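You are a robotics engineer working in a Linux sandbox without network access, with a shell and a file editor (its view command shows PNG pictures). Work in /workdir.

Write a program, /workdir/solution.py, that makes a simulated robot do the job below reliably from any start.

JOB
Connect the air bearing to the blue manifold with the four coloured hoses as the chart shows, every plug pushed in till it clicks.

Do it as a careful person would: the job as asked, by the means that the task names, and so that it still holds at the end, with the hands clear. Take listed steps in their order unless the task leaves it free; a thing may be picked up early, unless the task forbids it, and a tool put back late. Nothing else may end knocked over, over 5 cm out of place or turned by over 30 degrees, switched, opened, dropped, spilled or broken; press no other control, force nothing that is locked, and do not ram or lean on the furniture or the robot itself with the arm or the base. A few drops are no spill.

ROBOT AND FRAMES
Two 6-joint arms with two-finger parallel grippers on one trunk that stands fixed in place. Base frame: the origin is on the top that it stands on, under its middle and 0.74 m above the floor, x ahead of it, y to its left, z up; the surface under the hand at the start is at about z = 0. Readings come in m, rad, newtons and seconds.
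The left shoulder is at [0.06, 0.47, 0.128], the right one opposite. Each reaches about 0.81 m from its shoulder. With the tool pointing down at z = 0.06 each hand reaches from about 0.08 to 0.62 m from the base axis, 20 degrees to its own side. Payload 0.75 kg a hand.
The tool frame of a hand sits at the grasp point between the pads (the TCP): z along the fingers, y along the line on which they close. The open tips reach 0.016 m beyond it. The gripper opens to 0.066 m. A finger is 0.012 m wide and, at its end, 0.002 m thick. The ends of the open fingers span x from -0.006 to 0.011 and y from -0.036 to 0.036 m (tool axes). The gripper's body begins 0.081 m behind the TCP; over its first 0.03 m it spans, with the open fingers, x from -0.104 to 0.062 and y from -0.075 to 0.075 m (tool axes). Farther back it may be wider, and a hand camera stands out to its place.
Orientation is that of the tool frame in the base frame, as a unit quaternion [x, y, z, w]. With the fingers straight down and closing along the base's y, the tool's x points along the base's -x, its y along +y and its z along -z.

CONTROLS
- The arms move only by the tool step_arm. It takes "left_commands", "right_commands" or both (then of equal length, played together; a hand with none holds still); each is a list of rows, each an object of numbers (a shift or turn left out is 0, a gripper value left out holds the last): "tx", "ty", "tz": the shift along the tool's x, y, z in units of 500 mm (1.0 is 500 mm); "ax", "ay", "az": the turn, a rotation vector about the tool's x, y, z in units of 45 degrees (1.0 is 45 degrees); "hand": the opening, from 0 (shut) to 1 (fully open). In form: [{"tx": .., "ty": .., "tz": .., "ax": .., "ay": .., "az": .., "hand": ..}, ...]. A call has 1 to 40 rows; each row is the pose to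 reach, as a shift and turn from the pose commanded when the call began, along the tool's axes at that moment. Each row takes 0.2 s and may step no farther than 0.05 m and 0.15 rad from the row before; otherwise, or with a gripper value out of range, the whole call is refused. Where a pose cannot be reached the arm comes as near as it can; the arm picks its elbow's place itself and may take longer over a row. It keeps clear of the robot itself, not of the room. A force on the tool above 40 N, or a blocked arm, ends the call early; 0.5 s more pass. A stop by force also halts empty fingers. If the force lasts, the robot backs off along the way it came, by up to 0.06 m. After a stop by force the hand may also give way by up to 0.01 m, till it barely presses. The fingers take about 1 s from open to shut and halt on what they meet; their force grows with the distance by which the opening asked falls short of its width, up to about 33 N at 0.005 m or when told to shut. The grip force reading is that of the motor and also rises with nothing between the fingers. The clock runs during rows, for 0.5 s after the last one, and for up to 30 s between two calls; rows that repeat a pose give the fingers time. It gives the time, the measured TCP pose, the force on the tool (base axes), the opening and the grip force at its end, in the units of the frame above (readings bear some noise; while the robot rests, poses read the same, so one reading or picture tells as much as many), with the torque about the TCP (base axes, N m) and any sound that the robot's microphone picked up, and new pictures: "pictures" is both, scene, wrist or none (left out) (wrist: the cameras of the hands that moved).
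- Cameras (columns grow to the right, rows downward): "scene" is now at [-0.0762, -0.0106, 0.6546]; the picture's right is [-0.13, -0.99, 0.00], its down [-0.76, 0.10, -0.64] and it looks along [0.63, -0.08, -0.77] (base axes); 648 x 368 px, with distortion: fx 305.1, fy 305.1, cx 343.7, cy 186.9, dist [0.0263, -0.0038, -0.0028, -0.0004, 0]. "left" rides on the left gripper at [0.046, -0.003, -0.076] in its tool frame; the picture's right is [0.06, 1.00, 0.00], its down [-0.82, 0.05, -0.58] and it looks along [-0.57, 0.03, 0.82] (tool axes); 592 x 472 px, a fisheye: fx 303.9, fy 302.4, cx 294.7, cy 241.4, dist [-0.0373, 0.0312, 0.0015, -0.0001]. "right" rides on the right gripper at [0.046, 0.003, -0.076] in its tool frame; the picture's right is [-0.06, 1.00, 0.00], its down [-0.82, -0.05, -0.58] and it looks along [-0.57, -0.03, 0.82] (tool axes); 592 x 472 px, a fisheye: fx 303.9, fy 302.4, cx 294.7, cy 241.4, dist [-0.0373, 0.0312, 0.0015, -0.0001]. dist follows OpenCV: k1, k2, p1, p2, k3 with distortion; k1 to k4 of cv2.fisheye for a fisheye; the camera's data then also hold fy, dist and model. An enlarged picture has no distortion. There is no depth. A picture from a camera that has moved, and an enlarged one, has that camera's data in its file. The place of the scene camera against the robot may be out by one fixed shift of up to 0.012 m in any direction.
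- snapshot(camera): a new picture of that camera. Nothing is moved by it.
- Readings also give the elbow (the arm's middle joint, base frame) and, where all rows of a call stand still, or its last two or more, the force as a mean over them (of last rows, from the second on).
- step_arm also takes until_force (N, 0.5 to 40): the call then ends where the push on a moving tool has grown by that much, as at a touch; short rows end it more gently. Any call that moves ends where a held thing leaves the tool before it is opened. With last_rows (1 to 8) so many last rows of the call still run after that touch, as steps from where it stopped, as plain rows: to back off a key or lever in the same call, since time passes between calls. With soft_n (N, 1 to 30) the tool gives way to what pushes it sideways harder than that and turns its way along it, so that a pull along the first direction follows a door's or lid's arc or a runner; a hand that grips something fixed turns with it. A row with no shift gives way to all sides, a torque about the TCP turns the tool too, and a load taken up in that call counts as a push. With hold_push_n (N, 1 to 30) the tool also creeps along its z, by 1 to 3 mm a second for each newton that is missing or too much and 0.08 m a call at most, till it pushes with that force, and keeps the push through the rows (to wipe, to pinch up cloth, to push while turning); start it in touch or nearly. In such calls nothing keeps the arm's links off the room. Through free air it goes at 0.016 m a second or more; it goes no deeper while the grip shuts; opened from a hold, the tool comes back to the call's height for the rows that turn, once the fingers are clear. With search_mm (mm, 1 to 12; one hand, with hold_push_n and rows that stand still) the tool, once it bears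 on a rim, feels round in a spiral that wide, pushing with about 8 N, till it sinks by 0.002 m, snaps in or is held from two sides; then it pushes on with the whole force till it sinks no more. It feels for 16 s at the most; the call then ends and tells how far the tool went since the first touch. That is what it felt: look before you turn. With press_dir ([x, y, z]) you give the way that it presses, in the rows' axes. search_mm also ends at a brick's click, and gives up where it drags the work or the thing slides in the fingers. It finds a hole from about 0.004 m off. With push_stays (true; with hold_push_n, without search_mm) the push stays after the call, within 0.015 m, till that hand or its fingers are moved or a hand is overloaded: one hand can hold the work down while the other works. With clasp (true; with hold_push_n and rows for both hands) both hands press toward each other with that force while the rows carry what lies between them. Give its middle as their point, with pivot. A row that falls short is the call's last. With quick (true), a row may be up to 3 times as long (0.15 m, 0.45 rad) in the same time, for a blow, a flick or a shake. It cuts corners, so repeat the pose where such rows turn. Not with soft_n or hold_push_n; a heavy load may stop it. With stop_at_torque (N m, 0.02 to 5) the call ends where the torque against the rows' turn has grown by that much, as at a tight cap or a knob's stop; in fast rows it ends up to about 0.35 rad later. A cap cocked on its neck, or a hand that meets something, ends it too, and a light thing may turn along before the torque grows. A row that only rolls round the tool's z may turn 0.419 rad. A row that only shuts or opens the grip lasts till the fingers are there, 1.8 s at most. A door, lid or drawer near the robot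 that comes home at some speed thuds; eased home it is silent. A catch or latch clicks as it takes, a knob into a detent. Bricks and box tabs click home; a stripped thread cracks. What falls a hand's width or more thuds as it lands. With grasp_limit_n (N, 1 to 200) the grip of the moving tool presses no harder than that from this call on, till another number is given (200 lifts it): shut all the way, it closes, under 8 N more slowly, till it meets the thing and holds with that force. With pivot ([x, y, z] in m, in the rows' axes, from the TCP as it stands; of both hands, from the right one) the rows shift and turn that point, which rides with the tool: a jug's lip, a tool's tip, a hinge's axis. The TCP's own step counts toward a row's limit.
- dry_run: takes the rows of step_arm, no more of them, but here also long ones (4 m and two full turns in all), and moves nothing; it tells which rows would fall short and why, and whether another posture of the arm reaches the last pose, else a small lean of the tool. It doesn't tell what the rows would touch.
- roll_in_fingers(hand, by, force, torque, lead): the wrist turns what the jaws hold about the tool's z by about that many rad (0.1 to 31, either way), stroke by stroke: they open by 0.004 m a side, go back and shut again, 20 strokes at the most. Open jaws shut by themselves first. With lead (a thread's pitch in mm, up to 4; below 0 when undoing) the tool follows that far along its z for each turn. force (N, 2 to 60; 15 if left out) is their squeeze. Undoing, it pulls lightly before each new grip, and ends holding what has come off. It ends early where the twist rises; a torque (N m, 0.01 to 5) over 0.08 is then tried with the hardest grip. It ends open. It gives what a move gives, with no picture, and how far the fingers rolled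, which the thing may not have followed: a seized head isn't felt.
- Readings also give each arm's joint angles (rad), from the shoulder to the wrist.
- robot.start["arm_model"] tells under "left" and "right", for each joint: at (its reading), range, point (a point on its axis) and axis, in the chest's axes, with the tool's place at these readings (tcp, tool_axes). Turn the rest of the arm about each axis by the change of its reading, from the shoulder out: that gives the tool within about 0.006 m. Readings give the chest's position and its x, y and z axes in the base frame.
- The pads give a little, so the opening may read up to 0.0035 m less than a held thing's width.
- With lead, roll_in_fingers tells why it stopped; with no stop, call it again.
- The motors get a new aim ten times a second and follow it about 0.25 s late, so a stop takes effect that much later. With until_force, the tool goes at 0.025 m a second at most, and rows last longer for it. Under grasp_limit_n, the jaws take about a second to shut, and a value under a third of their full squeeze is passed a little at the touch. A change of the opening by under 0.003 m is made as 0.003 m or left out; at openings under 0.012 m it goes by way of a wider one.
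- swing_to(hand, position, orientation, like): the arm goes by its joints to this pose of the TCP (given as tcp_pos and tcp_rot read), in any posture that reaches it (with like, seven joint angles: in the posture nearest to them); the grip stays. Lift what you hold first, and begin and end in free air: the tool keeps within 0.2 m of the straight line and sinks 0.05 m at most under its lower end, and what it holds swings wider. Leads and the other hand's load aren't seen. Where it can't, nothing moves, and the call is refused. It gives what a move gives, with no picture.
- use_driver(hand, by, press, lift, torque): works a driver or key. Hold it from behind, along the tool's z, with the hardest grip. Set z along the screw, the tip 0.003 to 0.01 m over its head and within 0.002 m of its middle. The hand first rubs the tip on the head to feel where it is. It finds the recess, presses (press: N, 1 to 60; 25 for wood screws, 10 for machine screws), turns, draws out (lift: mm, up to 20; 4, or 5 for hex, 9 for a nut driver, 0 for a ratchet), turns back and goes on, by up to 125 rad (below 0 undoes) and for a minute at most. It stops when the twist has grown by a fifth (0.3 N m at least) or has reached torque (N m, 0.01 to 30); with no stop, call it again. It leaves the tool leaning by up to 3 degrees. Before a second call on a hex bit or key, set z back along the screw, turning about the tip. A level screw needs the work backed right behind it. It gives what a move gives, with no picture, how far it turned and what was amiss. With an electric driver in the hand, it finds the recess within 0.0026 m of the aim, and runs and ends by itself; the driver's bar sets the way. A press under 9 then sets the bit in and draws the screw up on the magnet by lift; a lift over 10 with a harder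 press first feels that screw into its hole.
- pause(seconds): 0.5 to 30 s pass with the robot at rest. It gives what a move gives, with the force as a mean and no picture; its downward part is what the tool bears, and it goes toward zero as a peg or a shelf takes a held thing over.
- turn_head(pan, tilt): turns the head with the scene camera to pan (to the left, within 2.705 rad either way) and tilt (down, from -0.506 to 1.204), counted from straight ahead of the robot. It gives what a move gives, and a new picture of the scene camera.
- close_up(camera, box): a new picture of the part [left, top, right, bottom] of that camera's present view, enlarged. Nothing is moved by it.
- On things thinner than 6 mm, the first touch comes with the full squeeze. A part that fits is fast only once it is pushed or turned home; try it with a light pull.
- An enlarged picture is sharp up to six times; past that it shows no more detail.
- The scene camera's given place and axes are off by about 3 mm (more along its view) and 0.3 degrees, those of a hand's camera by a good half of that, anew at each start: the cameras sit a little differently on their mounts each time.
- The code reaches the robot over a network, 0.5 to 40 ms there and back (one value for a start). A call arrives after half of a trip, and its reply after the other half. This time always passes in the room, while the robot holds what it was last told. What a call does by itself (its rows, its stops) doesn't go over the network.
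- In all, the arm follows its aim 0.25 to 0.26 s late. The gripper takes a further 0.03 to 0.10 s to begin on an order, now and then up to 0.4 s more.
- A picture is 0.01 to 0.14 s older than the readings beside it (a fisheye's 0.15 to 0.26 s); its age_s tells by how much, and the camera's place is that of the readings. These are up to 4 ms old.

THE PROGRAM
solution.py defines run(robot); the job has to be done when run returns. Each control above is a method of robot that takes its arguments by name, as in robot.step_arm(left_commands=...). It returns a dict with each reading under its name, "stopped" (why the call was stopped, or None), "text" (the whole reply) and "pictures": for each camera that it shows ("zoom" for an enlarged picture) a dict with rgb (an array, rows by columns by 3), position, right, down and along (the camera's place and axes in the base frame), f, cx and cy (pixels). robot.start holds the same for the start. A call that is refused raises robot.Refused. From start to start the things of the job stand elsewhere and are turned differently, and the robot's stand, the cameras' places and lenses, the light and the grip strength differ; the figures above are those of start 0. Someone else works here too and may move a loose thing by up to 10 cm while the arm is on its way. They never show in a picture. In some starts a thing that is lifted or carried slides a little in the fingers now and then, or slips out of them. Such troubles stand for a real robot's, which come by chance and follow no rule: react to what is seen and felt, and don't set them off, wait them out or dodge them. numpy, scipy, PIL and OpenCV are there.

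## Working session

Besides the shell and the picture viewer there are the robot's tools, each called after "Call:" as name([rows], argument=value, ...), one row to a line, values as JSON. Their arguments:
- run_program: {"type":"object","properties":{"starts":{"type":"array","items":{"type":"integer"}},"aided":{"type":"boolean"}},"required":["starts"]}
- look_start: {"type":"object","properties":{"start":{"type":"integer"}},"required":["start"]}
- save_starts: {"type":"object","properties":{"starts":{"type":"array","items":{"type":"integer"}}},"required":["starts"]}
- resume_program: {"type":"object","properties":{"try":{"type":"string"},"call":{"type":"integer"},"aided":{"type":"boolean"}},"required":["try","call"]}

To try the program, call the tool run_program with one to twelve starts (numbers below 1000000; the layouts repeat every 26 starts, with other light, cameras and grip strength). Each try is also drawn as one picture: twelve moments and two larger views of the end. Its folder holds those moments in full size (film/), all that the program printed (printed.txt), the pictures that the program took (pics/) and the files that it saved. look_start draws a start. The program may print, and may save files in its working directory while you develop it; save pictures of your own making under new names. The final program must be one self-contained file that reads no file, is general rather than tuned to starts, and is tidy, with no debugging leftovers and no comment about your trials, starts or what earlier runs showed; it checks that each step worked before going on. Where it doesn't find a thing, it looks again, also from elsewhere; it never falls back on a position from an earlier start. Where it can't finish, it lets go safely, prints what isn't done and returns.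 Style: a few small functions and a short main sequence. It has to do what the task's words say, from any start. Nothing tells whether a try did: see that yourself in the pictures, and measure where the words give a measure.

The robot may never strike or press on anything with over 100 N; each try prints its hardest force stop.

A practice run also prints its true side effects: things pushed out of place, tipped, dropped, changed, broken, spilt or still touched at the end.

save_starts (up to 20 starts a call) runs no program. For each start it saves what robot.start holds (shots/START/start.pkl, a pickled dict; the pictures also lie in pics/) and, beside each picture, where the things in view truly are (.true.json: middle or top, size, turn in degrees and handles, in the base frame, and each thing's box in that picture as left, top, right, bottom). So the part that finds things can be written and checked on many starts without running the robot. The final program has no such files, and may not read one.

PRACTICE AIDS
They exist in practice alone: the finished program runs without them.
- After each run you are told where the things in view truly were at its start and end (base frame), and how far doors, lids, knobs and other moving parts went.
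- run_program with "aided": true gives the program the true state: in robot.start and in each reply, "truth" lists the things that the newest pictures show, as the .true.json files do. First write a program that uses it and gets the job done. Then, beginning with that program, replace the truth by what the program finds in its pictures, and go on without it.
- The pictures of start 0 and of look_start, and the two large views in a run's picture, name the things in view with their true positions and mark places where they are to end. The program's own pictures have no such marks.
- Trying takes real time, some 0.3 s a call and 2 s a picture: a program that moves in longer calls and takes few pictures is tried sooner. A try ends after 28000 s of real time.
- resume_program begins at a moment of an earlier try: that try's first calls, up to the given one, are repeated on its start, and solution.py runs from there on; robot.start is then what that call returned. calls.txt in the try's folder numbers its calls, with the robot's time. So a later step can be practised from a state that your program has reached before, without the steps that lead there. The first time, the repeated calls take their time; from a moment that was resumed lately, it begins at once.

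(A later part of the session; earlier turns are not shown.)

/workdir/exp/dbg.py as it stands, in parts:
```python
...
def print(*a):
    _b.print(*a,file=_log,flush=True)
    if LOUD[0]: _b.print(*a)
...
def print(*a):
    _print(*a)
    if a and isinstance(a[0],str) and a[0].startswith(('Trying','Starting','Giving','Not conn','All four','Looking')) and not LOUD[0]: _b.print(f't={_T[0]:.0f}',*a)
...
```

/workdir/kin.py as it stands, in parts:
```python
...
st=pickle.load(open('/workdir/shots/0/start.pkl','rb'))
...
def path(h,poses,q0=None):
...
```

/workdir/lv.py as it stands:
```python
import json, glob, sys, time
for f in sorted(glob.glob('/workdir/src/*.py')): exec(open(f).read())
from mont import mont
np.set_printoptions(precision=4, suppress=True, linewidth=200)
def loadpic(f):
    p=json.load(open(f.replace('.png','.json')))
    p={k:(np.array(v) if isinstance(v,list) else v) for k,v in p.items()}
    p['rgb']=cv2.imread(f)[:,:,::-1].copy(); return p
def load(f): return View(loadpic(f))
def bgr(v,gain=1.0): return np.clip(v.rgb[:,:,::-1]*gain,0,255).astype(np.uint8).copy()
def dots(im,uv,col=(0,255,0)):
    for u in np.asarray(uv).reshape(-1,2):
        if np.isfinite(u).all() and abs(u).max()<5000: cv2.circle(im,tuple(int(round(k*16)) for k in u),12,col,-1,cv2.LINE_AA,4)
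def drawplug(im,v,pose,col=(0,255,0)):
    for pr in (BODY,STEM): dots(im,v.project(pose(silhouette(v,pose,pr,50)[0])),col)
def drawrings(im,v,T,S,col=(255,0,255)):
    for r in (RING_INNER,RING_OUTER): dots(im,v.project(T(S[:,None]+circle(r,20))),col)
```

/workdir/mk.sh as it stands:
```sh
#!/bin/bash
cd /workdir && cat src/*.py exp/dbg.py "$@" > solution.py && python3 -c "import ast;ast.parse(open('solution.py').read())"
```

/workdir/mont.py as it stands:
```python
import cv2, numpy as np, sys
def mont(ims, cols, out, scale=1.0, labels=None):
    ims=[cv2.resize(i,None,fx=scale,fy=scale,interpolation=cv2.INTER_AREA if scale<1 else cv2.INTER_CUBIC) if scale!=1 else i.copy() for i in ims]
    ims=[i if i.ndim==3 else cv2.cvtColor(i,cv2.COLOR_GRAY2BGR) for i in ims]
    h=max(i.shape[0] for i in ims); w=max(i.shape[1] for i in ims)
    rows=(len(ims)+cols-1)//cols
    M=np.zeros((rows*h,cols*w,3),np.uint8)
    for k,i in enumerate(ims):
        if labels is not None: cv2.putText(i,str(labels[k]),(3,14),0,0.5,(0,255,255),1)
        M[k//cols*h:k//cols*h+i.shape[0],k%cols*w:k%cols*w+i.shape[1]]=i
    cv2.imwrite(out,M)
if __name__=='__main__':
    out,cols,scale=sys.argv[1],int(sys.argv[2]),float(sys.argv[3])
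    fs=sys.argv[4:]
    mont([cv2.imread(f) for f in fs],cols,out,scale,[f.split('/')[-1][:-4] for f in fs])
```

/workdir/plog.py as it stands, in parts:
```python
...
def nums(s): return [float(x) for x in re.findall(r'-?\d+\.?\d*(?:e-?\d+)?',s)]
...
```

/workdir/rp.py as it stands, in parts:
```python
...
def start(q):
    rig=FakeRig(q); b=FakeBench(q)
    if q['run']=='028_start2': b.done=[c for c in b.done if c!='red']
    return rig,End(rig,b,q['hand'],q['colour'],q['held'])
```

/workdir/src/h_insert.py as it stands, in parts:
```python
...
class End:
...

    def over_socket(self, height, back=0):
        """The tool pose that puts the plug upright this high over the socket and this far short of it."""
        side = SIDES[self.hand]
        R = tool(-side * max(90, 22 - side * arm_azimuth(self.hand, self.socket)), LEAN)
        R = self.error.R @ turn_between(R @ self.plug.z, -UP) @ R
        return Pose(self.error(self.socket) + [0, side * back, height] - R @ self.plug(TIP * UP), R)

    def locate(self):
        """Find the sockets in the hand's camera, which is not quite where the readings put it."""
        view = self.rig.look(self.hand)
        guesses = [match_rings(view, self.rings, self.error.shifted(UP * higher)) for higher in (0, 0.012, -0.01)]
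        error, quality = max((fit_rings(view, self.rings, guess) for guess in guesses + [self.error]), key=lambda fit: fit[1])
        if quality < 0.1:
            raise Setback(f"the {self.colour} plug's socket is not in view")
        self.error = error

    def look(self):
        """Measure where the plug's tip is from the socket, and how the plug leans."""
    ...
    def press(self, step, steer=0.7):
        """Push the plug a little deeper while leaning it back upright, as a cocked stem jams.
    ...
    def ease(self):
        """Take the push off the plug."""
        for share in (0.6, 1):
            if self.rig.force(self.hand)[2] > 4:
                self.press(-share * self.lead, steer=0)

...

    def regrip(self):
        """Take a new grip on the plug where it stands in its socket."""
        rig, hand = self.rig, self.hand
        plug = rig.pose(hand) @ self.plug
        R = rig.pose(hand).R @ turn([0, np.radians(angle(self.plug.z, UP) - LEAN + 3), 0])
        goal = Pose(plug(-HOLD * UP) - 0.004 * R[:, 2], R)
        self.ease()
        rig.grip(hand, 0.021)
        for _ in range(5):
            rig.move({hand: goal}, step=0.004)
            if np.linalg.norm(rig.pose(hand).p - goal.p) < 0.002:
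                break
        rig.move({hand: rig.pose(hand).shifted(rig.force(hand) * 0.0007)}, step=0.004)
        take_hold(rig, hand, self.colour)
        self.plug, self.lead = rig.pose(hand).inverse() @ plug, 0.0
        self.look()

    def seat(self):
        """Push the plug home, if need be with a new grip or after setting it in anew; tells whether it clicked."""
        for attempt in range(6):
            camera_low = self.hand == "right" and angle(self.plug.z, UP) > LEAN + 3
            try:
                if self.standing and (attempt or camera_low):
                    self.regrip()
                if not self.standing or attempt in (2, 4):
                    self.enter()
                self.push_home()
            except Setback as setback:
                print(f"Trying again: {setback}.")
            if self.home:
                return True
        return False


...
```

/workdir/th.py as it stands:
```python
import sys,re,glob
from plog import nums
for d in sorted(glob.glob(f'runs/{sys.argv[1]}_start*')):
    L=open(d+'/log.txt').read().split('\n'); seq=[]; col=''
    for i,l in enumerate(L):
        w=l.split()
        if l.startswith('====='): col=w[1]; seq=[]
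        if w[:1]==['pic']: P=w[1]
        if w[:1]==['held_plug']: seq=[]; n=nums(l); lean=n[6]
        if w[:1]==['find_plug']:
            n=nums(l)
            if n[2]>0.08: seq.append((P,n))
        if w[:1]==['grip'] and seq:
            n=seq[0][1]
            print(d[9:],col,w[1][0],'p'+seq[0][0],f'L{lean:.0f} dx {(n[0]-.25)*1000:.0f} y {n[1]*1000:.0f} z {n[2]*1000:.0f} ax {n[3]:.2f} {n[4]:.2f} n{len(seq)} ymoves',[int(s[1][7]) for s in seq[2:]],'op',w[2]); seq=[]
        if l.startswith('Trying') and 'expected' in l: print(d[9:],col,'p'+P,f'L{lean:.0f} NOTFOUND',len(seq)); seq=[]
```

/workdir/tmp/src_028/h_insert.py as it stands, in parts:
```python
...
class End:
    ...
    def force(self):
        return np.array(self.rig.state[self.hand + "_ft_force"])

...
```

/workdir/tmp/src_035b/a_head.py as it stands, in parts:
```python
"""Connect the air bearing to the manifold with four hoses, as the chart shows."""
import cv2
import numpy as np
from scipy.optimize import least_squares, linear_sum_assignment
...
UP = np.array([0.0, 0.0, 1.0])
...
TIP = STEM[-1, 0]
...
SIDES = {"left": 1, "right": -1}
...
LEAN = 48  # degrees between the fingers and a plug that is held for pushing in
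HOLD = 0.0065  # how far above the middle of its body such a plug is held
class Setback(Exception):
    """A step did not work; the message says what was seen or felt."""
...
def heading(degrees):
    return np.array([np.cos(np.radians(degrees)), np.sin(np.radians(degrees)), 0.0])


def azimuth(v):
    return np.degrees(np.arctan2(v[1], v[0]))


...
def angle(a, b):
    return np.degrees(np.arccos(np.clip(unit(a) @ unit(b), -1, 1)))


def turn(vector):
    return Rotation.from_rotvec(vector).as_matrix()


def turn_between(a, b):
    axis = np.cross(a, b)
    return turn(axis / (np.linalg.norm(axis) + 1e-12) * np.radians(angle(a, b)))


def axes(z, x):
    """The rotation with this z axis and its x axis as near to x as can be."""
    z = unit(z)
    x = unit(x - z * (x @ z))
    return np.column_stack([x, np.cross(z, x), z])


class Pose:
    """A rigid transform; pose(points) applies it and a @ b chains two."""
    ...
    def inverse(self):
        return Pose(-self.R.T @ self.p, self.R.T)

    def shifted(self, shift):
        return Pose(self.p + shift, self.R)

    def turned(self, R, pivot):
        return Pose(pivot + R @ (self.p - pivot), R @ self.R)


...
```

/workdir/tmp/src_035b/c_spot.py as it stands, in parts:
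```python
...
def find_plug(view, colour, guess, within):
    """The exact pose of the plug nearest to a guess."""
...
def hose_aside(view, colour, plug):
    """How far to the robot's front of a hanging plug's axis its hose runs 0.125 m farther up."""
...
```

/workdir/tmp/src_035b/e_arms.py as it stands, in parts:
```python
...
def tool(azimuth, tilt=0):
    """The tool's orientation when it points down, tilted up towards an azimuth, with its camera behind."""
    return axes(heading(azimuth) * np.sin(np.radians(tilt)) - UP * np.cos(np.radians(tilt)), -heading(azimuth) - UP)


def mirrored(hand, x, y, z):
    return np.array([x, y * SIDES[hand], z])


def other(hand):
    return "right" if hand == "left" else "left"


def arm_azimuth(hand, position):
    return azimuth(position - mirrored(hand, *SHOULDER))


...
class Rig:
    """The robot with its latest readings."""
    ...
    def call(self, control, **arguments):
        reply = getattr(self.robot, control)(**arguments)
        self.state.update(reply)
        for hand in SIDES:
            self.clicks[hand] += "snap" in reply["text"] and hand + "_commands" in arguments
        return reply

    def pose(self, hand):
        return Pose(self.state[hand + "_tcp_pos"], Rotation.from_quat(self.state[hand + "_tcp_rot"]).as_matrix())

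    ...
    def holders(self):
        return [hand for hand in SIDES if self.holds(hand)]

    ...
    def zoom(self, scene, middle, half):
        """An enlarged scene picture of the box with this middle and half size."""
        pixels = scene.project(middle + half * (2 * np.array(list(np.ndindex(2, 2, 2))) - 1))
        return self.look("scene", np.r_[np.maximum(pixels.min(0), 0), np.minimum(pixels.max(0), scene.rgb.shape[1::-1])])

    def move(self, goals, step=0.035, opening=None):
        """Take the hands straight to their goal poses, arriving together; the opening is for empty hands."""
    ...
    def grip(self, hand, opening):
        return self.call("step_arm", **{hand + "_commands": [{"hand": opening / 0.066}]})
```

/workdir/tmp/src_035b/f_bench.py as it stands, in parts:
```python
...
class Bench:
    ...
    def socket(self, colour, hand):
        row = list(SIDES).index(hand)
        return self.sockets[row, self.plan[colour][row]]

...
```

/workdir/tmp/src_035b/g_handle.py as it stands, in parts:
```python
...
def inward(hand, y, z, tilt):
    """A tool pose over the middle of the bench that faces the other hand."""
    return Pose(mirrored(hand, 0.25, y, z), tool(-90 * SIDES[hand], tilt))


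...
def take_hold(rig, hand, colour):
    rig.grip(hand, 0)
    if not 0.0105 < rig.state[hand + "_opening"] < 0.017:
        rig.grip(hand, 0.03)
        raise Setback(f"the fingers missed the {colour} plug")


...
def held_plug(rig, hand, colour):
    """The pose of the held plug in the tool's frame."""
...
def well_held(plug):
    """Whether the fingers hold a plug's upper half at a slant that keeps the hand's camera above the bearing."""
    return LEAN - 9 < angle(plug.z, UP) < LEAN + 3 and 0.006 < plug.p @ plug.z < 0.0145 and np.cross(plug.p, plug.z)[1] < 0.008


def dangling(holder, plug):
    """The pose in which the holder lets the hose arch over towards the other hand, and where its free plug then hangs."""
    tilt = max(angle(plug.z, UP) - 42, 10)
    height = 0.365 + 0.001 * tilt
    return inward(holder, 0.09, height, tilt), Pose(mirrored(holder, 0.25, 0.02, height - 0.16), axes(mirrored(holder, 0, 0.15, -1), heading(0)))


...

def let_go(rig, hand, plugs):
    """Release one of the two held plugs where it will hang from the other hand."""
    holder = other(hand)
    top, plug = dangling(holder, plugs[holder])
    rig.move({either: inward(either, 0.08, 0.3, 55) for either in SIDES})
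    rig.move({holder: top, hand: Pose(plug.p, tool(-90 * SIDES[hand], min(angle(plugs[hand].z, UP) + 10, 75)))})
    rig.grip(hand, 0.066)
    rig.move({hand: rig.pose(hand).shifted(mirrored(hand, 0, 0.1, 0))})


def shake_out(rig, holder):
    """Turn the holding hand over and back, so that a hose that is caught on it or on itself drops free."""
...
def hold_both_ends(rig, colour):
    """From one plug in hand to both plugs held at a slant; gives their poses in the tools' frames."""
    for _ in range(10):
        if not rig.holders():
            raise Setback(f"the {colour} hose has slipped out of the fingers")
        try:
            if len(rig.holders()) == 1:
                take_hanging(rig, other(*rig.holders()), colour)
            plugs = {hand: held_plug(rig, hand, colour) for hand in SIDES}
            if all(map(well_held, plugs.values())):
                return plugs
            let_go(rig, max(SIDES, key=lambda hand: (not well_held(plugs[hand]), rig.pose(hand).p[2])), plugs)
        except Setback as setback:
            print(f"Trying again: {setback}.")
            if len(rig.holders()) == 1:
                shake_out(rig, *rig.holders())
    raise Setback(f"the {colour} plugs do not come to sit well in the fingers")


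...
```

View /workdir/tmp/m.png

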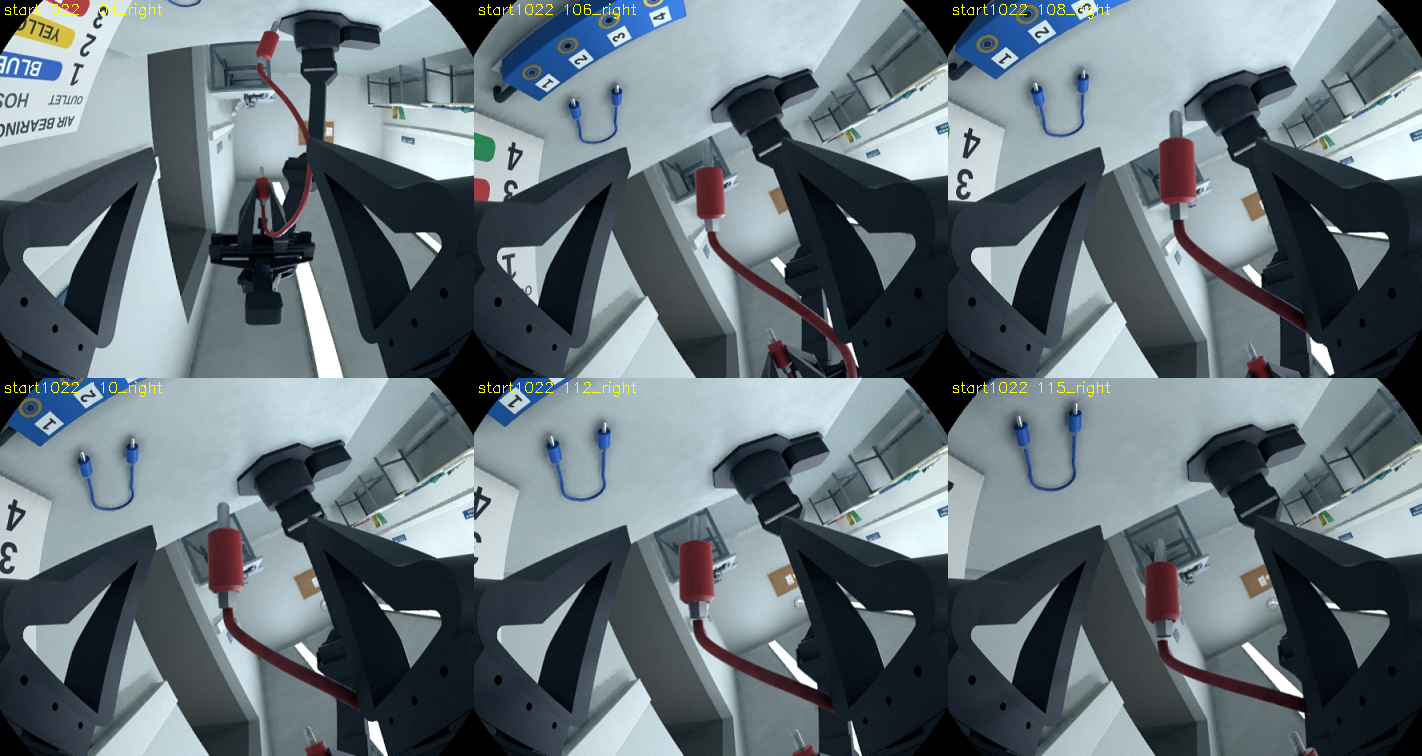

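```bash
cd /workdir && grep -n "^t=\(1[2-5][0-9]\)\.[0-9] r" runs/041_start1022/log.txt | cut -c1-120 | sed -n 1,14p; echo; grep -h hose_aside runs/041_start1022/log.txt | awk '{printf "%s ",$2}'; echo; echo others; cat runs/041_start{1051,1054,1006,1010,1014,1036,1012,27,1030,1042,1057}/log.txt | grep hose_aside | awk '{print $2}' | sort -n | awk '{printf "%s ",$1}'; echo; python3 th.py 041 | grep -v start1022 | awk '{for(i=1;i<=NF;i++) if($i=="z") print $(i+1)}' | sort -n | awk '{printf "%s ",$1}'; echo; python3 - <<'E'
import glob,re,numpy as np
from plog import nums
rows=[]
for d in sorted(glob.glob('runs/041_start*')):
    L=[l for l in open(d+'/log.txt').read().split('\n') if not l.startswith(('pic','    fit_plug','    locate'))]
    for i,l in enumerate(L):
        if l.strip().startswith('regrip'):
            j=i-1
            while not L[j].startswith('t='): j-=1
            k=j
            while L[k].startswith('t='): k-=1
            a=nums(L[j-1]); b=nums(L[j]); n=nums(L[i-1]); lean=np.radians(n[10])
            rows.append((j-k-1,np.linalg.norm(a[4:7]),np.linalg.norm(np.subtract(b[1:4],a[1:4]))*1000,n[10],n[11]*np.sin(lean)+n[13]*np.cos(lean),n[2]))
r=np.array(rows); print(len(r)); print('moves,lasterr,jump,lean,along,depth'); print(np.percentile(r,[0,5,50,95,100],axis=0).round(1))
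E
```

```text
191:t=121.5 r [0.259 0.001 0.208] err [ 1.4  4.2 -7.7] 0.7° F [8.5, 11.2, 0.9] op 0.03 q [ 0.88  0.98 -0.87]
193:t=124.2 r [ 0.25  -0.154  0.304] err [ 0.3 -3.9  3.6] 1.1° F [7.0, 6.1, 2.6] op 0.03 q [ 1.02  0.97 -1.32]
204:t=146.1 r [ 0.251 -0.114  0.272] err [-0.6 -0.7  6.1] 1.0° F [-0.1, 0.1, 3.4] op 0.066 q [ 1.4   0.79 -1.7 ]
209:t=151.5 r [ 0.226 -0.015  0.183] err [-1.2 -1.8 -3.6] 0.7° F [-7.2, -8.0, -2.2] op 0.066 q [ 0.97  0.86 -0.97]
213:t=152.6 r [0.235 0.017 0.191] err [ 1.5 -0.6 -0.4] 0.3° F [-7.1, -9.6, -2.3] op 0.066 q [ 0.92  0.89 -0.9 ]
217:t=153.7 r [0.237 0.034 0.192] err [-0.3  0.7 -0.2] 0.4° F [-7.6, -10.4, -3.3] op 0.066 q [ 0.89  0.9  -0.84]
221:t=154.8 r [0.247 0.052 0.198] err [ 1.1 -0.8  0.1] 0.2° F [-5.9, -11.5, -2.2] op 0.066 q [ 0.87  0.92 -0.8 ]
226:t=156.1 r [0.257 0.076 0.208] err [-1.5  0.9 -0.4] 0.1° F [-7.5, -12.0, -3.2] op 0.066 q [ 0.82  0.96 -0.71]

-44 -10 -80 -66 -87 -84 -13 -87 -66 -87 -51 -20 -21 -86 -82 -13 -85 -18 -87 -84 2 -12 2 -16 -3 -18 -49 -20 -87 -87 -22 -86 -87 -87 -20 -84 -56 -24 -57 -22 -14 -27 -21 -21 -78 -14 -51 -23 
others
-24 -23 -22 -21 -20 -20 -20 -20 -19 -18 -17 -16 -16 -16 -16 -15 -14 -14 -13 -13 -10 -9 -9 -8 -6 -6 -6 -6 -5 -5 -5 -5 -4 -4 -4 -3 -2 -2 -2 -2 -2 -1 -0 -0 0 0 0 0 1 2 2 2 2 2 2 2 2 3 4 4 5 5 5 5 6 6 6 8 10 12 12 13 13 13 14 15 16 16 16 16 16 16 17 17 18 18 18 18 18 18 18 20 20 21 22 22 26 
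196 200 203 208 208 208 209 209 211 211 212 213 213 213 213 215 216 216 217 218 221 222 222 222 223 224 225 226 226 228 228 228 229 229 230 230 230 231 231 232 232 232 233 235 235 235 235 235 236 236 236 238 238 238 238 238 238 239 239 239 240 241 244 246 247 249 249 251 253 253 254 256 256 256 257 258 258 258 258 258 259 259 260 261 264 264 265 266 268 270 276 276 276 280 282 307 
101
moves,lasterr,jump,lean,along,depth
[[  1.    0.1   0.   41.    5.1 -11.5]
 [  1.    0.6   1.   43.    7.  -10.3]
 [  3.    1.3   3.5  46.   10.5  -9.5]
 [  5.    2.5   8.8  48.   15.9  -8.5]
 [  5.    3.7  13.6  51.   18.9  -6.1]]
```

View /workdir/runs/041_start1022/film.png

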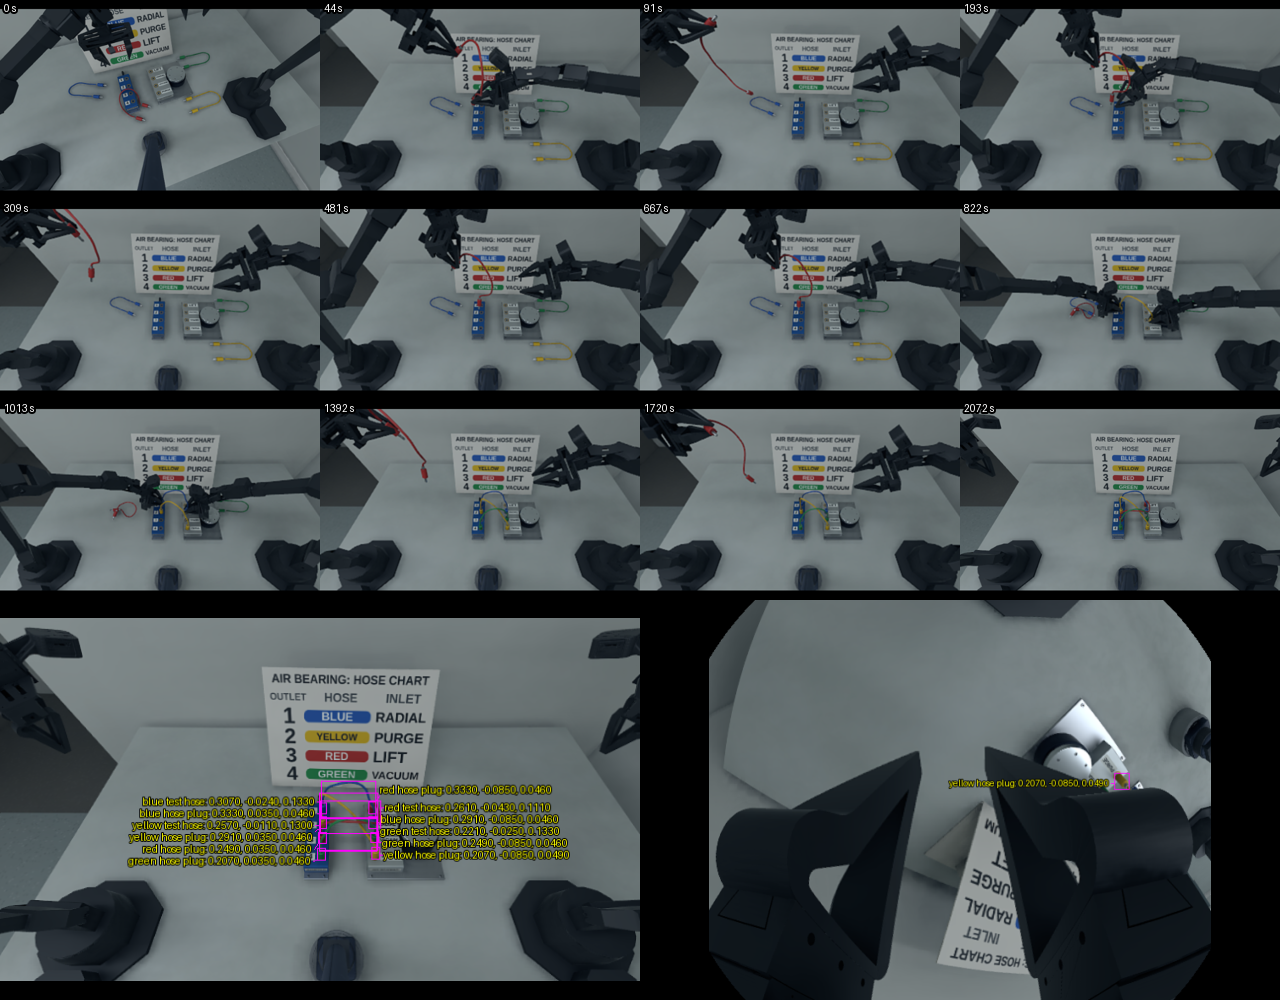

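```bash
cd /workdir && for b in 031 032 035 041; do python3 th.py $b; done | grep -v NOTFOUND | python3 -c "
import sys,re
for l in sys.stdin:
    m=re.search(r'ymoves \[(.*)\] op (\S+)',l); v=[abs(int(x)) for x in m[1].split(',') if x.strip()]
    if (v and max(v)>5 and not (l.startswith('start1022') and float(m[2])<0.005)) or (float(m[2])<0.01 and not l.startswith('start1022')): print(l.strip())
"; for b in 035 041; do python3 th.py $b; done | grep NOTFOUND | grep -v 1022; sed -n 1,60p kin.py
```

```text
start0 red l p17 L47 dx -18 y -26 z 233 ax 0.04 -0.24 n6 ymoves [1, -6, -14, -17] op 0.0
start1 red l p17 L48 dx -24 y -30 z 238 ax -0.03 -0.25 n6 ymoves [1, -3, -11, -8] op 0.0
start1 green r p222 L49 dx -51 y 35 z 201 ax -0.09 0.21 n6 ymoves [-2, 11, 25, 21] op 0.0
start18 yellow r p76 L48 dx 29 y 23 z 231 ax -0.01 0.32 n6 ymoves [-1, 11, 20, 22] op 0.0
start18 yellow r p83 L49 dx 28 y 29 z 224 ax -0.04 0.33 n6 ymoves [-2, 5, 14, 18] op 0.0
start18 yellow r p90 L49 dx 27 y 34 z 218 ax -0.05 0.33 n6 ymoves [-2, 6, 12, 16] op 0.0
start18 yellow r p97 L50 dx 28 y 35 z 219 ax -0.06 0.33 n6 ymoves [-1, 6, 11, 14] op 0.0
start18 yellow r p104 L50 dx 28 y 39 z 215 ax -0.06 0.33 n6 ymoves [-1, 8, 12, 14] op 0.0146
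start18 yellow r p113 L54 dx 30 y 37 z 207 ax -0.07 0.32 n6 ymoves [0, 2, 9, 8] op 0.0146
start18 yellow r p122 L54 dx 30 y 33 z 218 ax -0.06 0.35 n6 ymoves [-1, 6, 12, 13] op 0.0144
start18 yellow r p131 L50 dx 28 y 37 z 210 ax -0.07 0.32 n6 ymoves [-1, 11, 13, 14] op 0.0148
start18 yellow r p140 L50 dx 24 y 34 z 211 ax -0.07 0.32 n6 ymoves [-2, 6, 13, 14] op 0.0132
start18 yellow r p154 L89 dx 47 y 11 z 235 ax -0.54 0.07 n6 ymoves [-8, 0, 1, 0] op 0.0143
start18 blue l p225 L47 dx 15 y -27 z 203 ax 0.11 -0.27 n6 ymoves [0, -1, -7, -8] op 0.0146
start18 green r p302 L49 dx 31 y 25 z 226 ax -0.05 0.30 n6 ymoves [-1, 13, 20, 23] op 0.0
start18 green r p309 L50 dx 31 y 24 z 218 ax -0.09 0.10 n6 ymoves [1, 11, 16, 21] op 0.0
start18 green r p316 L50 dx 35 y 27 z 214 ax -0.08 0.26 n6 ymoves [-1, 1, 7, 9] op 0.0143
start18 green r p325 L50 dx 33 y 33 z 216 ax -0.08 0.24 n6 ymoves [-1, 7, 14, 17] op 0.0
start18 green r p339 L51 dx 32 y 29 z 211 ax -0.10 0.28 n6 ymoves [-2, 6, 12, 7] op 0.0146
start2 red l p19 L48 dx -16 y -22 z 231 ax 0.02 -0.29 n6 ymoves [2, -3, -8, -9] op 0.0146
start2 red l p28 L48 dx -11 y -26 z 231 ax 0.01 -0.28 n6 ymoves [1, -5, -10, -14] op 0.0
start2 blue l p161 L46 dx -13 y -19 z 226 ax 0.04 -0.28 n6 ymoves [1, -4, -11, -13] op 0.0
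start3 red l p16 L48 dx -19 y -21 z 210 ax 0.02 -0.21 n6 ymoves [-1, -3, -11, -11] op 0.0
start3 yellow r p100 L47 dx 30 y 13 z 218 ax -0.00 0.35 n6 ymoves [0, 10, -5, -1] op 0.0144
start3 blue l p164 L64 dx 23 y -11 z 216 ax 0.08 -0.24 n6 ymoves [0, -3, -7, -10] op 0.0
start3 blue l p171 L50 dx 28 y -19 z 202 ax 0.05 -0.25 n6 ymoves [0, -4, -10, -12] op 0.0
start3 blue l p178 L50 dx 30 y -24 z 197 ax 0.01 -0.26 n6 ymoves [0, -3, -8, -9] op 0.0
start3 blue l p185 L51 dx 32 y -25 z 193 ax -0.01 -0.24 n6 ymoves [1, -3, -7, -10] op 0.0
start3 blue l p192 L51 dx 31 y -27 z 191 ax -0.02 -0.24 n6 ymoves [1, -2, -6, -7] op 0.0144
start4 red l p18 L46 dx -32 y -29 z 214 ax 0.01 -0.23 n6 ymoves [1, -3, -10, -10] op 0.0
start4 blue l p144 L47 dx 22 y -31 z 212 ax 0.02 -0.07 n6 ymoves [-1, -5, -12, -13] op 0.0
start4 blue l p151 L48 dx 27 y -39 z 201 ax -0.02 -0.26 n6 ymoves [1, -2, -6, -6] op 0.0
start4 blue l p158 L51 dx 26 y -36 z 194 ax -0.04 -0.26 n6 ymoves [1, 0, -5, -6] op 0.0147
start4 blue l p176 L54 dx 26 y -36 z 177 ax -0.02 -0.28 n6 ymoves [1, -2, -5, -6] op 0.0147
start4 blue l p185 L56 dx 25 y -34 z 177 ax -0.02 -0.30 n6 ymoves [1, -1, -7, -9] op 0.0
start4 blue l p192 L58 dx 22 y -34 z 186 ax -0.03 -0.24 n6 ymoves [0, -3, -8, -8] op 0.0
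start4 blue l p199 L60 dx 25 y -37 z 184 ax -0.04 -0.26 n6 ymoves [1, -2, -5, -6] op 0.015
start6 red l p16 L47 dx -30 y -23 z 220 ax -0.04 -0.22 n6 ymoves [0, -3, -11, -9] op 0.0
start6 blue l p140 L47 dx 15 y -17 z 213 ax 0.04 -0.23 n6 ymoves [1, -2, -7, -7] op 0.0147
start6 blue l p149 L57 dx 13 y -15 z 209 ax 0.04 -0.25 n6 ymoves [2, -1, -6, -6] op 0.0147
start6 blue l p158 L48 dx 15 y -18 z 210 ax 0.06 -0.23 n6 ymoves [2, -3, -9, -9] op 0.0
start6 blue l p165 L50 dx 33 y -12 z 201 ax 0.07 -0.15 n6 ymoves [0, -3, -9, -10] op 0.0
start6 blue l p172 L50 dx 24 y -28 z 197 ax -0.06 -0.26 n6 ymoves [1, -1, -5, -6] op 0.0147
start6 green r p250 L49 dx -24 y 29 z 221 ax -0.02 0.28 n6 ymoves [-1, 13, 21, 25] op 0.0
start8 red r p13 L88 dx -75 y 62 z 204 ax -0.07 0.27 n4 ymoves [-6, -1] op 0.0144
start8 green r p198 L64 dx -44 y 25 z 208 ax -0.03 0.16 n6 ymoves [0, 9, 17, 22] op 0.0
start26 blue r p159 L87 dx 49 y 22 z 258 ax -0.01 0.29 n6 ymoves [3, 14, 23, 28] op 0.0
start26 blue r p180 L91 dx 47 y 61 z 245 ax 0.01 0.35 n6 ymoves [-2, -14, -1, 0] op 0.0149
start29 green r p247 L45 dx 33 y 33 z 243 ax -0.04 0.03 n5 ymoves [-9, -1, 0] op 0.0144
start70 red r p11 L94 dx 22 y 11 z 269 ax -0.15 0.26 n6 ymoves [2, 7, 1, 0] op 0.0144
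start1036 yellow l p76 L90 dx -50 y -16 z 276 ax -0.01 -0.23 n6 ymoves [-5, -22, -31, -30] op 0.0
start1036 yellow l p83 L90 dx -58 y -53 z 264 ax -0.26 -0.38 n6 ymoves [11, 1, 0, 0] op 0.0147
start27 yellow l p83 L86 dx -47 y -19 z 280 ax 0.02 -0.25 n6 ymoves [-5, -24, -32, -32] op 0.0
start27 yellow l p93 L90 dx -2 y -19 z 247 ax -0.07 -0.17 n6 ymoves [13, 10, 2, 0] op 0.0148
start26 blue p167 L89 NOTFOUND 1
start26 blue p169 L90 NOTFOUND 0
start26 blue p172 L90 NOTFOUND 1
start26 blue p175 L90 NOTFOUND 1
start26 blue p178 L89 NOTFOUND 1
start70 red p9 L94 NOTFOUND 0
start1006 red p9 L95 NOTFOUND 0
start27 yellow p91 L90 NOTFOUND 1
from lv import *
import pickle
st=pickle.load(open('/workdir/shots/0/start.pkl','rb'))
def fk(h,q):
    m=st['arm_model'][h]; T=Pose()
    for i in range(7):
        a=np.array(m['axis'][i]); 
        if np.linalg.norm(a)<.5: continue
        T=T@Pose().turned(turn(a*(q[i]-m['at'][i])),np.array(m['point'][i]))
    return (T@Pose(m['tcp'],np.array(m['tool_axes']).T)).shifted([0,0,0.128])
def ik(h,P,q0):
    def res(q):
        F=fk(h,q); return np.r_[(F.p-P.p)*5,Rotation.from_matrix(F.R@P.R.T).as_rotvec(),q[2]]
    r=least_squares(res,q0,method='lm'); return r.x,np.linalg.norm(r.fun)
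def path(h,poses,q0=None):
    q=np.array(st['arm_model'][h]['at']) if q0 is None else q0; out=[]; A=fk(h,q); Q=[]
    for B in poses:
        w=Rotation.from_matrix(A.R.T@B.R).as_rotvec()
        for f in np.linspace(0,1,6)[1:]:
            q,e=ik(h,Pose(A.p+(B.p-A.p)*f,A.R@turn(w*f)),q); Q.append(q)
        out.append((q,e)); A=B
    return out,np.array(Q)
```

```bash
cd /workdir && cat lv.py | head -20; cat > t29.py <<'E'
from kin import *
m=st['arm_model']['left']; print(np.round(m['range'],2).tolist())
for dz in (0,0.04):
  for tilt in (10,48):
    for yaw in (0,-50,50):
        h='left'; top=inward(h,0.09,0.365+0.001*tilt+dz,tilt); pl=mirrored(h,0.25,0.02,0)
        top=top.turned(turn(UP*np.radians(yaw)),pl)
        out,Q=path(h,[inward(h,0.22,0.42,55),top]); q,e=out[-1]
        print(dz,tilt,yaw,q.round(2),round(e,4))
E
python3 t29.py
```

```text
import json, glob, sys, time
for f in sorted(glob.glob('/workdir/src/*.py')): exec(open(f).read())
from mont import mont
np.set_printoptions(precision=4, suppress=True, linewidth=200)
def loadpic(f):
    p=json.load(open(f.replace('.png','.json')))
    p={k:(np.array(v) if isinstance(v,list) else v) for k,v in p.items()}
    p['rgb']=cv2.imread(f)[:,:,::-1].copy(); return p
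def load(f): return View(loadpic(f))
def bgr(v,gain=1.0): return np.clip(v.rgb[:,:,::-1]*gain,0,255).astype(np.uint8).copy()
def dots(im,uv,col=(0,255,0)):
    for u in np.asarray(uv).reshape(-1,2):
        if np.isfinite(u).all() and abs(u).max()<5000: cv2.circle(im,tuple(int(round(k*16)) for k in u),12,col,-1,cv2.LINE_AA,4)
def drawplug(im,v,pose,col=(0,255,0)):
    for pr in (BODY,STEM): dots(im,v.project(pose(silhouette(v,pose,pr,50)[0])),col)
def drawrings(im,v,T,S,col=(255,0,255)):
    for r in (RING_INNER,RING_OUTER): dots(im,v.project(T(S[:,None]+circle(r,20))),col)
[[-3.05, 3.05], [-1.82, 1.22], [0.0, 0.0], [0.03, 3.11], [-3.05, 3.05], [-1.83, 2.2], [-3.05, 3.05]]
0 10 0 [ 1.07  0.33  0.    0.6   0.09  2.06 -0.45] 0.0
0 10 -50 [ 0.95  0.6   0.    0.2   0.24  2.22 -1.33] 0.1562
0 10 50 [ 1.29  0.36  0.    0.55 -0.11  2.08  0.53] 0.0
0 48 0 [ 0.88 -0.12  0.    1.31  0.51  1.29 -0.66] 0.0
0 48 -50 [ 0.7   0.65  0.    0.2   1.05  2.08 -1.06] 0.0974
0 48 50 [ 1.5  -0.09  0.    1.27 -0.58  1.35  0.75] 0.0
0.04 10 0 [ 1.07  0.48  0.    0.2   0.11  2.27 -0.42] 0.0723
0.04 10 -50 [ 0.94  0.54  0.    0.2   0.25  2.21 -1.32] 0.2689
0.04 10 50 [ 1.29  0.48  0.    0.2  -0.13  2.26  0.5 ] 0.0823
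0.04 48 0 [ 0.88 -0.05  0.    1.08  0.5   1.43 -0.58] 0.0
0.04 48 -50 [ 0.69  0.6   0.    0.2   1.09  2.04 -1.01] 0.2002
0.04 48 50 [ 1.5  -0.01  0.    1.03 -0.56  1.48  0.66] 0.0
```

```bash
cd /workdir && cat > t29.py <<'E'
from kin import *
for X in (0.25,0.22):
 for Y in (0.13,0.16):
  print('X',X,'Y',Y); dz=0.035
  for tilt in (10,48):
    for yaw in (0,-50,50):
        h='left'; top=inward(h,Y,0.365+0.001*tilt+dz,tilt).shifted([X-.25,0,0]); pl=mirrored(h,X,Y-0.07,0)
        top=top.turned(turn(UP*np.radians(yaw)),pl)
        out,Q=path(h,[inward(h,0.22,0.42,55),top]); q,e=out[-1]
        print('  holder',tilt,yaw,q.round(2),round(e,4))
  for z,t,dx in ((0.24,48,0),(0.31,60,0.06),(0.31,40,0.06),(0.24,35,0.06),(0.26,70,-0.06)):
        h='right'; out,Q=path(h,[inward(h,0.06,0.3,70),inward(h,-(Y-0.05),z,t).shifted([X-.25+dx,0,0])]); q,e=out[-1]
        print('  taker',z,t,dx,q.round(2),round(e,4))
E
python3 t29.py
```

```text
X 0.25 Y 0.13
  holder 10 0 [ 1.01  0.3   0.    0.5   0.11  2.19 -0.49] 0.0
  holder 10 -50 [ 0.89  0.52  0.    0.2   0.26  2.3  -1.36] 0.1705
  holder 10 50 [ 1.26  0.3   0.    0.5  -0.11  2.19  0.49] 0.0
  holder 48 0 [ 0.79 -0.17  0.    1.22  0.56  1.44 -0.67] 0.0
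  holder 48 -50 [ 0.63  0.58  0.    0.2   1.13  2.14 -1.02] 0.1216
  holder 48 50 [ 1.49 -0.16  0.    1.22 -0.56  1.45  0.67] 0.0
  taker 0.24 48 0 [ 1.13  0.3   0.    1.35  0.48  0.76 -0.66] 0.0
  taker 0.31 60 0.06 [ 0.99  0.33  0.    1.19  0.72  0.81 -0.87] 0.0
  taker 0.31 40 0.06 [ 1.04  0.58  0.    0.6   0.34  1.36 -0.5 ] 0.0
  taker 0.24 35 0.06 [ 1.05  0.54  0.    0.86  0.31  1.21 -0.55] 0.0
  taker 0.26 70 -0.06 [ 1.23  0.13  0.    1.74  1.37  0.33 -1.48] 0.0
X 0.25 Y 0.16
  holder 10 0 [ 0.97  0.15  0.    0.73  0.11  2.11 -0.54] 0.0
  holder 10 -50 [ 0.85  0.5   0.    0.2   0.27  2.37 -1.39] 0.1098
  holder 10 50 [ 1.23  0.13  0.    0.76 -0.1   2.1   0.48] 0.0
  holder 48 0 [ 0.7  -0.23  0.    1.29  0.6   1.48 -0.73] 0.0
  holder 48 -50 [ 0.58  0.56  0.    0.2   1.17  2.21 -1.02] 0.0761
  holder 48 50 [ 1.48 -0.26  0.    1.31 -0.55  1.44  0.66] 0.0
  taker 0.24 48 0 [ 1.16  0.4   0.    1.2   0.43  0.8  -0.6 ] 0.0
  taker 0.31 60 0.06 [ 1.02  0.43  0.    1.02  0.66  0.83 -0.78] 0.0
  taker 0.31 40 0.06 [ 1.07  0.8   0.    0.2   0.32  1.49 -0.42] 0.0336
  taker 0.24 35 0.06 [ 1.08  0.71  0.    0.56  0.28  1.33 -0.49] 0.0
  taker 0.26 70 -0.06 [ 1.25  0.22  0.    1.62  1.26  0.32 -1.36] 0.0
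X 0.22 Y 0.13
  holder 10 0 [ 1.09  0.2   0.    0.66  0.09  2.13 -0.43] 0.0
  holder 10 -50 [ 0.95  0.51  0.    0.2   0.26  2.34 -1.29] 0.1229
  holder 10 50 [ 1.34  0.24  0.    0.59 -0.13  2.17  0.57] 0.0
  holder 48 0 [ 0.88 -0.23  0.    1.29  0.5   1.4  -0.6 ] 0.0
  holder 48 -50 [ 0.68  0.55  0.    0.2   1.12  2.16 -0.97] 0.0586
  holder 48 50 [ 1.6  -0.17  0.    1.22 -0.62  1.5   0.75] 0.0
  taker 0.24 48 0 [ 1.19  0.26  0.    1.41  0.43  0.72 -0.59] 0.0
  taker 0.31 60 0.06 [ 1.04  0.27  0.    1.28  0.7   0.75 -0.84] 0.0
  taker 0.31 40 0.06 [ 1.09  0.48  0.    0.76  0.32  1.27 -0.48] 0.0
  taker 0.24 35 0.06 [ 1.1   0.47  0.    0.98  0.29  1.15 -0.51] 0.0
  taker 0.26 70 -0.06 [ 1.3   0.1   0.    1.78  1.38  0.26 -1.47] 0.0
X 0.22 Y 0.16
  holder 10 0 [ 1.04  0.07  0.    0.84  0.1   2.08 -0.47] 0.0
  holder 10 -50 [ 0.91  0.49  0.    0.2   0.27  2.4  -1.32] 0.0598
  holder 10 50 [ 1.32  0.09  0.    0.81 -0.12  2.09  0.56] 0.0
  holder 48 0 [ 0.79 -0.3   0.    1.35  0.55  1.45 -0.66] 0.0
  holder 48 -50 [ 0.63  0.53  0.    0.2   1.16  2.23 -0.97] 0.0107
  holder 48 50 [ 1.6  -0.26  0.    1.32 -0.62  1.5   0.75] 0.0
  taker 0.24 48 0 [ 1.22  0.36  0.    1.26  0.39  0.76 -0.53] 0.0
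  taker 0.31 60 0.06 [ 1.08  0.37  0.    1.12  0.63  0.77 -0.75] 0.0
  taker 0.31 40 0.06 [ 1.12  0.7   0.    0.36  0.29  1.44 -0.4 ] 0.0
  taker 0.24 35 0.06 [ 1.13  0.62  0.    0.74  0.26  1.24 -0.46] 0.0
  taker 0.26 70 -0.06 [ 1.32  0.19  0.    1.65  1.24  0.25 -1.32] 0.0
```

```bash
cd /workdir && python3 - <<'E'
p='src/g_handle.py'; s=open(p).read()
old=s[s.index("def dangling("):s.index("def let_go(")]
new='''def dangling(holder, plug, roll=0):
    """The pose in which the holder lets the hose arch over towards the other hand, and where its free plug then hangs."""
    tilt = max(angle(plug.z, UP) - 42, 10)
    top = inward(holder, 0.15, 0.397 + 0.001 * tilt, tilt) @ Pose(R=turn(UP * np.radians(roll) * SIDES[holder]))
    arch = heading(azimuth(-top.R @ plug.z))
    return top, Pose(top.p + 0.07 * arch - 0.16 * UP, axes(-0.15 * arch - UP, heading(0)))


def take_hanging(rig, hand, colour, roll):
    """Let the hose dangle from the other hand, which is rolled by so many degrees, and grip its free plug at a slant."""
    holder, ahead = other(hand), heading(-90 * SIDES[hand])
    top, plug = dangling(holder, held_plug(rig, holder, colour), roll)
    lookout = plug.p - 0.13 * ahead + 0.06 * UP + np.random.uniform(-0.01, 0.01, 3)
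    rig.move({holder: top, hand: Pose(lookout, tool(azimuth(ahead), 70))}, opening=0.066)
    rig.call("pause", seconds=3)
    view = rig.look(hand)
    plug = find_plug(view, colour, plug, 0.1)
    # The tool stays rolled a little against the plug, so that the hose passes beside the hand's housing.
    aside = hose_aside(view, colour, plug)
    askew = heading(0) * np.copysign(max(0.032 - abs(aside), 0), aside) / 0.125

    def grasp(back):
        return Pose(plug(-HOLD * UP) - 0.004 * R[:, 2] - back * ahead, R)

    for back in (0.045, 0.012, 0, 0, 0):
        if back:
            R, untouched = axes(plug.z + askew, ahead) @ axes(-UP, heading(0)).T @ tool(0, LEAN), plug.p
        rig.move({hand: grasp(back)})
        plug = find_plug(rig.look(hand), colour, plug, 0.025 + back / 3)
        if back == 0 and (plug.p - untouched) @ ahead > 0.018:
            raise Setback(f"the hand pushes the {colour} hose away")
        if back == 0 and np.linalg.norm((rig.pose(hand).p - grasp(0).p) * [0.4, 1, 1]) < 0.002:
            break
    take_hold(rig, hand, colour)


'''
s=s.replace(old,new)
s=s.replace('''    for _ in range(10):
        if not rig.holders():''','''    rolls = itertools.cycle((0, 50, -50))
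    roll = next(rolls)
    for _ in range(12):
        if not rig.holders():''')
s=s.replace("take_hanging(rig, other(*rig.holders()), colour)","take_hanging(rig, other(*rig.holders()), colour, roll)")
s=s.replace('''            print(f"Trying again: {setback}.")
            if len(rig.holders()) == 1:
                shake_out''','''            print(f"Trying again: {setback}.")
            roll = next(rolls)
            if len(rig.holders()) == 1:
                shake_out''')
open(p,'w').write(s)
p='src/a_head.py'; s=open(p).read()
s=s.replace('import cv2\n','import itertools\n\nimport cv2\n',1); open(p,'w').write(s)

p='src/h_insert.py'; s=open(p).read()
old=s[s.index("    def regrip(self):"):s.index("    def seat(self):")]
new='''    def regrip(self):
        """Take a new grip on the plug where it stands in its socket."""
        rig, hand = self.rig, self.hand
        plug = self.error @ Pose(self.socket + self.offset - TIP * self.axis, axes(self.axis, heading(0)))
        R = self.error.R @ self.facing(LEAN - 3)
        goal = Pose(plug(-HOLD * UP) - 0.004 * R[:, 2], R)
        self.ease()
        rig.grip(hand, 0.021)
        for _ in range(6):
            rig.move({hand: goal}, step=0.004)
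            if np.linalg.norm(rig.pose(hand).p - goal.p) < 0.002:
                break
        take_hold(rig, hand, self.colour)
        self.plug = rig.pose(hand).inverse() @ plug
        self.press(max(-0.001 * rig.force(hand)[2], 0), steer=0)  # an arm that has just risen still strains upward
        self.lead = 0.0
        self.look()

'''
s=s.replace(old,new)
old=s[s.index("    def over_socket("):s.index("    def locate(")]
new='''    def facing(self, tilt):
        """The tool's orientation at the socket, pointing across the bench."""
        side = SIDES[self.hand]
        return tool(-side * max(90, 22 - side * arm_azimuth(self.hand, self.socket)), tilt)

    def over_socket(self, height, back=0):
        """The tool pose that puts the plug upright this high over the socket and this far short of it."""
        R = self.error.R @ turn_between(self.facing(LEAN) @ self.plug.z, -UP) @ self.facing(LEAN)
        return Pose(self.error(self.socket) + mirrored(self.hand, 0, back, height) - R @ self.plug(TIP * UP), R)

'''
s=s.replace(old,new)
open(p,'w').write(s)
E
cat > exp/e42.py <<'E'

def run(robot):
    rig=Rig(robot); print('=====','red')
    for roll in (50,-50,0,50):
        try:
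            take_hanging(rig,'right','red',roll)
            plugs={h:held_plug(rig,h,'red') for h in SIDES}
            print('Trying roll',roll,'ok lean',round(angle(plugs['right'].z,UP)),well_held(plugs['right']))
            let_go(rig,'right',plugs)
        except Setback as s:
            print('Trying roll',roll,s); shake_out(rig,'left')
E
./mk.sh exp/e42.py; awk '$2>138 && $2<148' runs/041_start1022/calls.txt | cut -c1-80;  awk '$2>1345 && $2<1360' runs/041_start1022/calls.txt | cut -c1-80
```

```text
105 143.0 s pause
106 143.0 s close_up
107 146.1 s step_arm
1109 1347.7 s step_arm
1110 1353.2 s pause
1111 1353.2 s close_up
1112 1356.4 s step_arm
1113 1359.9 s pause
1114 1359.9 s snapshot
```

Call:
resume_program(try="041_start1022", call=105)

```text
start 1022: the program ran to its end; ended at 248 s after 68 calls; force stops 0; side effects: ab red a is still touched; picture: runs/042_start1022/film.png
truly, at the start (base frame, m): blue test hose middle [0.369, 0.256, 0.004]; blue hose plug middle [0.3, 0.188, 0.008], turned 142.0 degrees; blue hose plug middle [0.358, 0.16, 0.008], turned 153.0 degrees; yellow test hose middle [0.115, -0.3, 0.004]; yellow hose plug middle [0.081, -0.21, 0.008], turned 178.0 degrees; yellow hose plug middle [0.144, -0.208, 0.008], turned 6.0 degrees; red test hose middle [0.22, 0.053, 0.027]; red hose plug middle [0.128, 0.029, 0.008], turned -37.0 degrees; red hose plug middle [0.18, -0.013, 0.008], turned -28.0 degrees; green test hose middle [0.349, -0.361, 0.004]; green hose plug middle [0.32, -0.268, 0.008], turned 174.0 degrees; green hose plug middle [0.384, -0.27, 0.008], turned 171.0 degrees; hose chart middle [0.529, -0.03, 0.133], turned -92.0 degrees
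truly, at the end (base frame, m): blue test hose middle [0.369, 0.256, 0.004]; blue hose plug middle [0.3, 0.188, 0.008], turned 142.0 degrees; blue hose plug middle [0.358, 0.16, 0.008], turned 153.0 degrees; yellow test hose middle [0.115, -0.3, 0.004]; yellow hose plug middle [0.081, -0.21, 0.008], turned 178.0 degrees; yellow hose plug middle [0.144, -0.208, 0.008], turned 6.0 degrees; red test hose middle [0.223, 0.078, 0.36]; red hose plug middle [0.24, 0.158, 0.403], turned -173.0 degrees; red hose plug middle [0.228, 0.095, 0.227], turned 169.0 degrees; green test hose middle [0.349, -0.361, 0.004]; green hose plug middle [0.32, -0.268, 0.008], turned 174.0 degrees; green hose plug middle [0.384, -0.27, 0.008], turned 171.0 degrees; hose chart middle [0.529, -0.03, 0.133], turned -92.0 degrees
t=155 Trying roll 50 ok lean 48 True
t=172 Trying roll -50 the hand pushes the red hose away
t=206 Trying roll 0 the hand pushes the red hose away
t=241 Trying roll 50 ok lean 47 True
```

```bash
cd /workdir && cat > exp/e43.py <<'E'

def run(robot):
    rig=Rig(robot); scene=rig.look('scene')
    t=robot.start['time_s']
    x,y={2072:(0.333,0.035),612:(0.433,-0.065),581:(0.283,0.135),696:(0.333,-0.065),724:(0.433,0.085),659:(0.433,-0.015),622:(0.283,0.085),621:(0.383,0.085)}[min((2072,612,581,696,724,659,622,621),key=lambda k:abs(k-t))]
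    for yy in (y,y-0.12):
        rig.zoom(scene,np.array([x-0.063,yy,0.05]),np.array([0.085,0.03,0.025]))
    rig.zoom(scene,np.array([x-0.063,y-0.06,0.05]),np.array([0.085,0.085,0.025]))
E
./mk.sh exp/e43.py; for s in 1022 1051 1054 27; do tail -1 runs/041_start$s/calls.txt; done
```

```text
1638 2071.6 s swing_to
680 612.4 s swing_to
666 581.0 s swing_to
800 724.0 s swing_to
```

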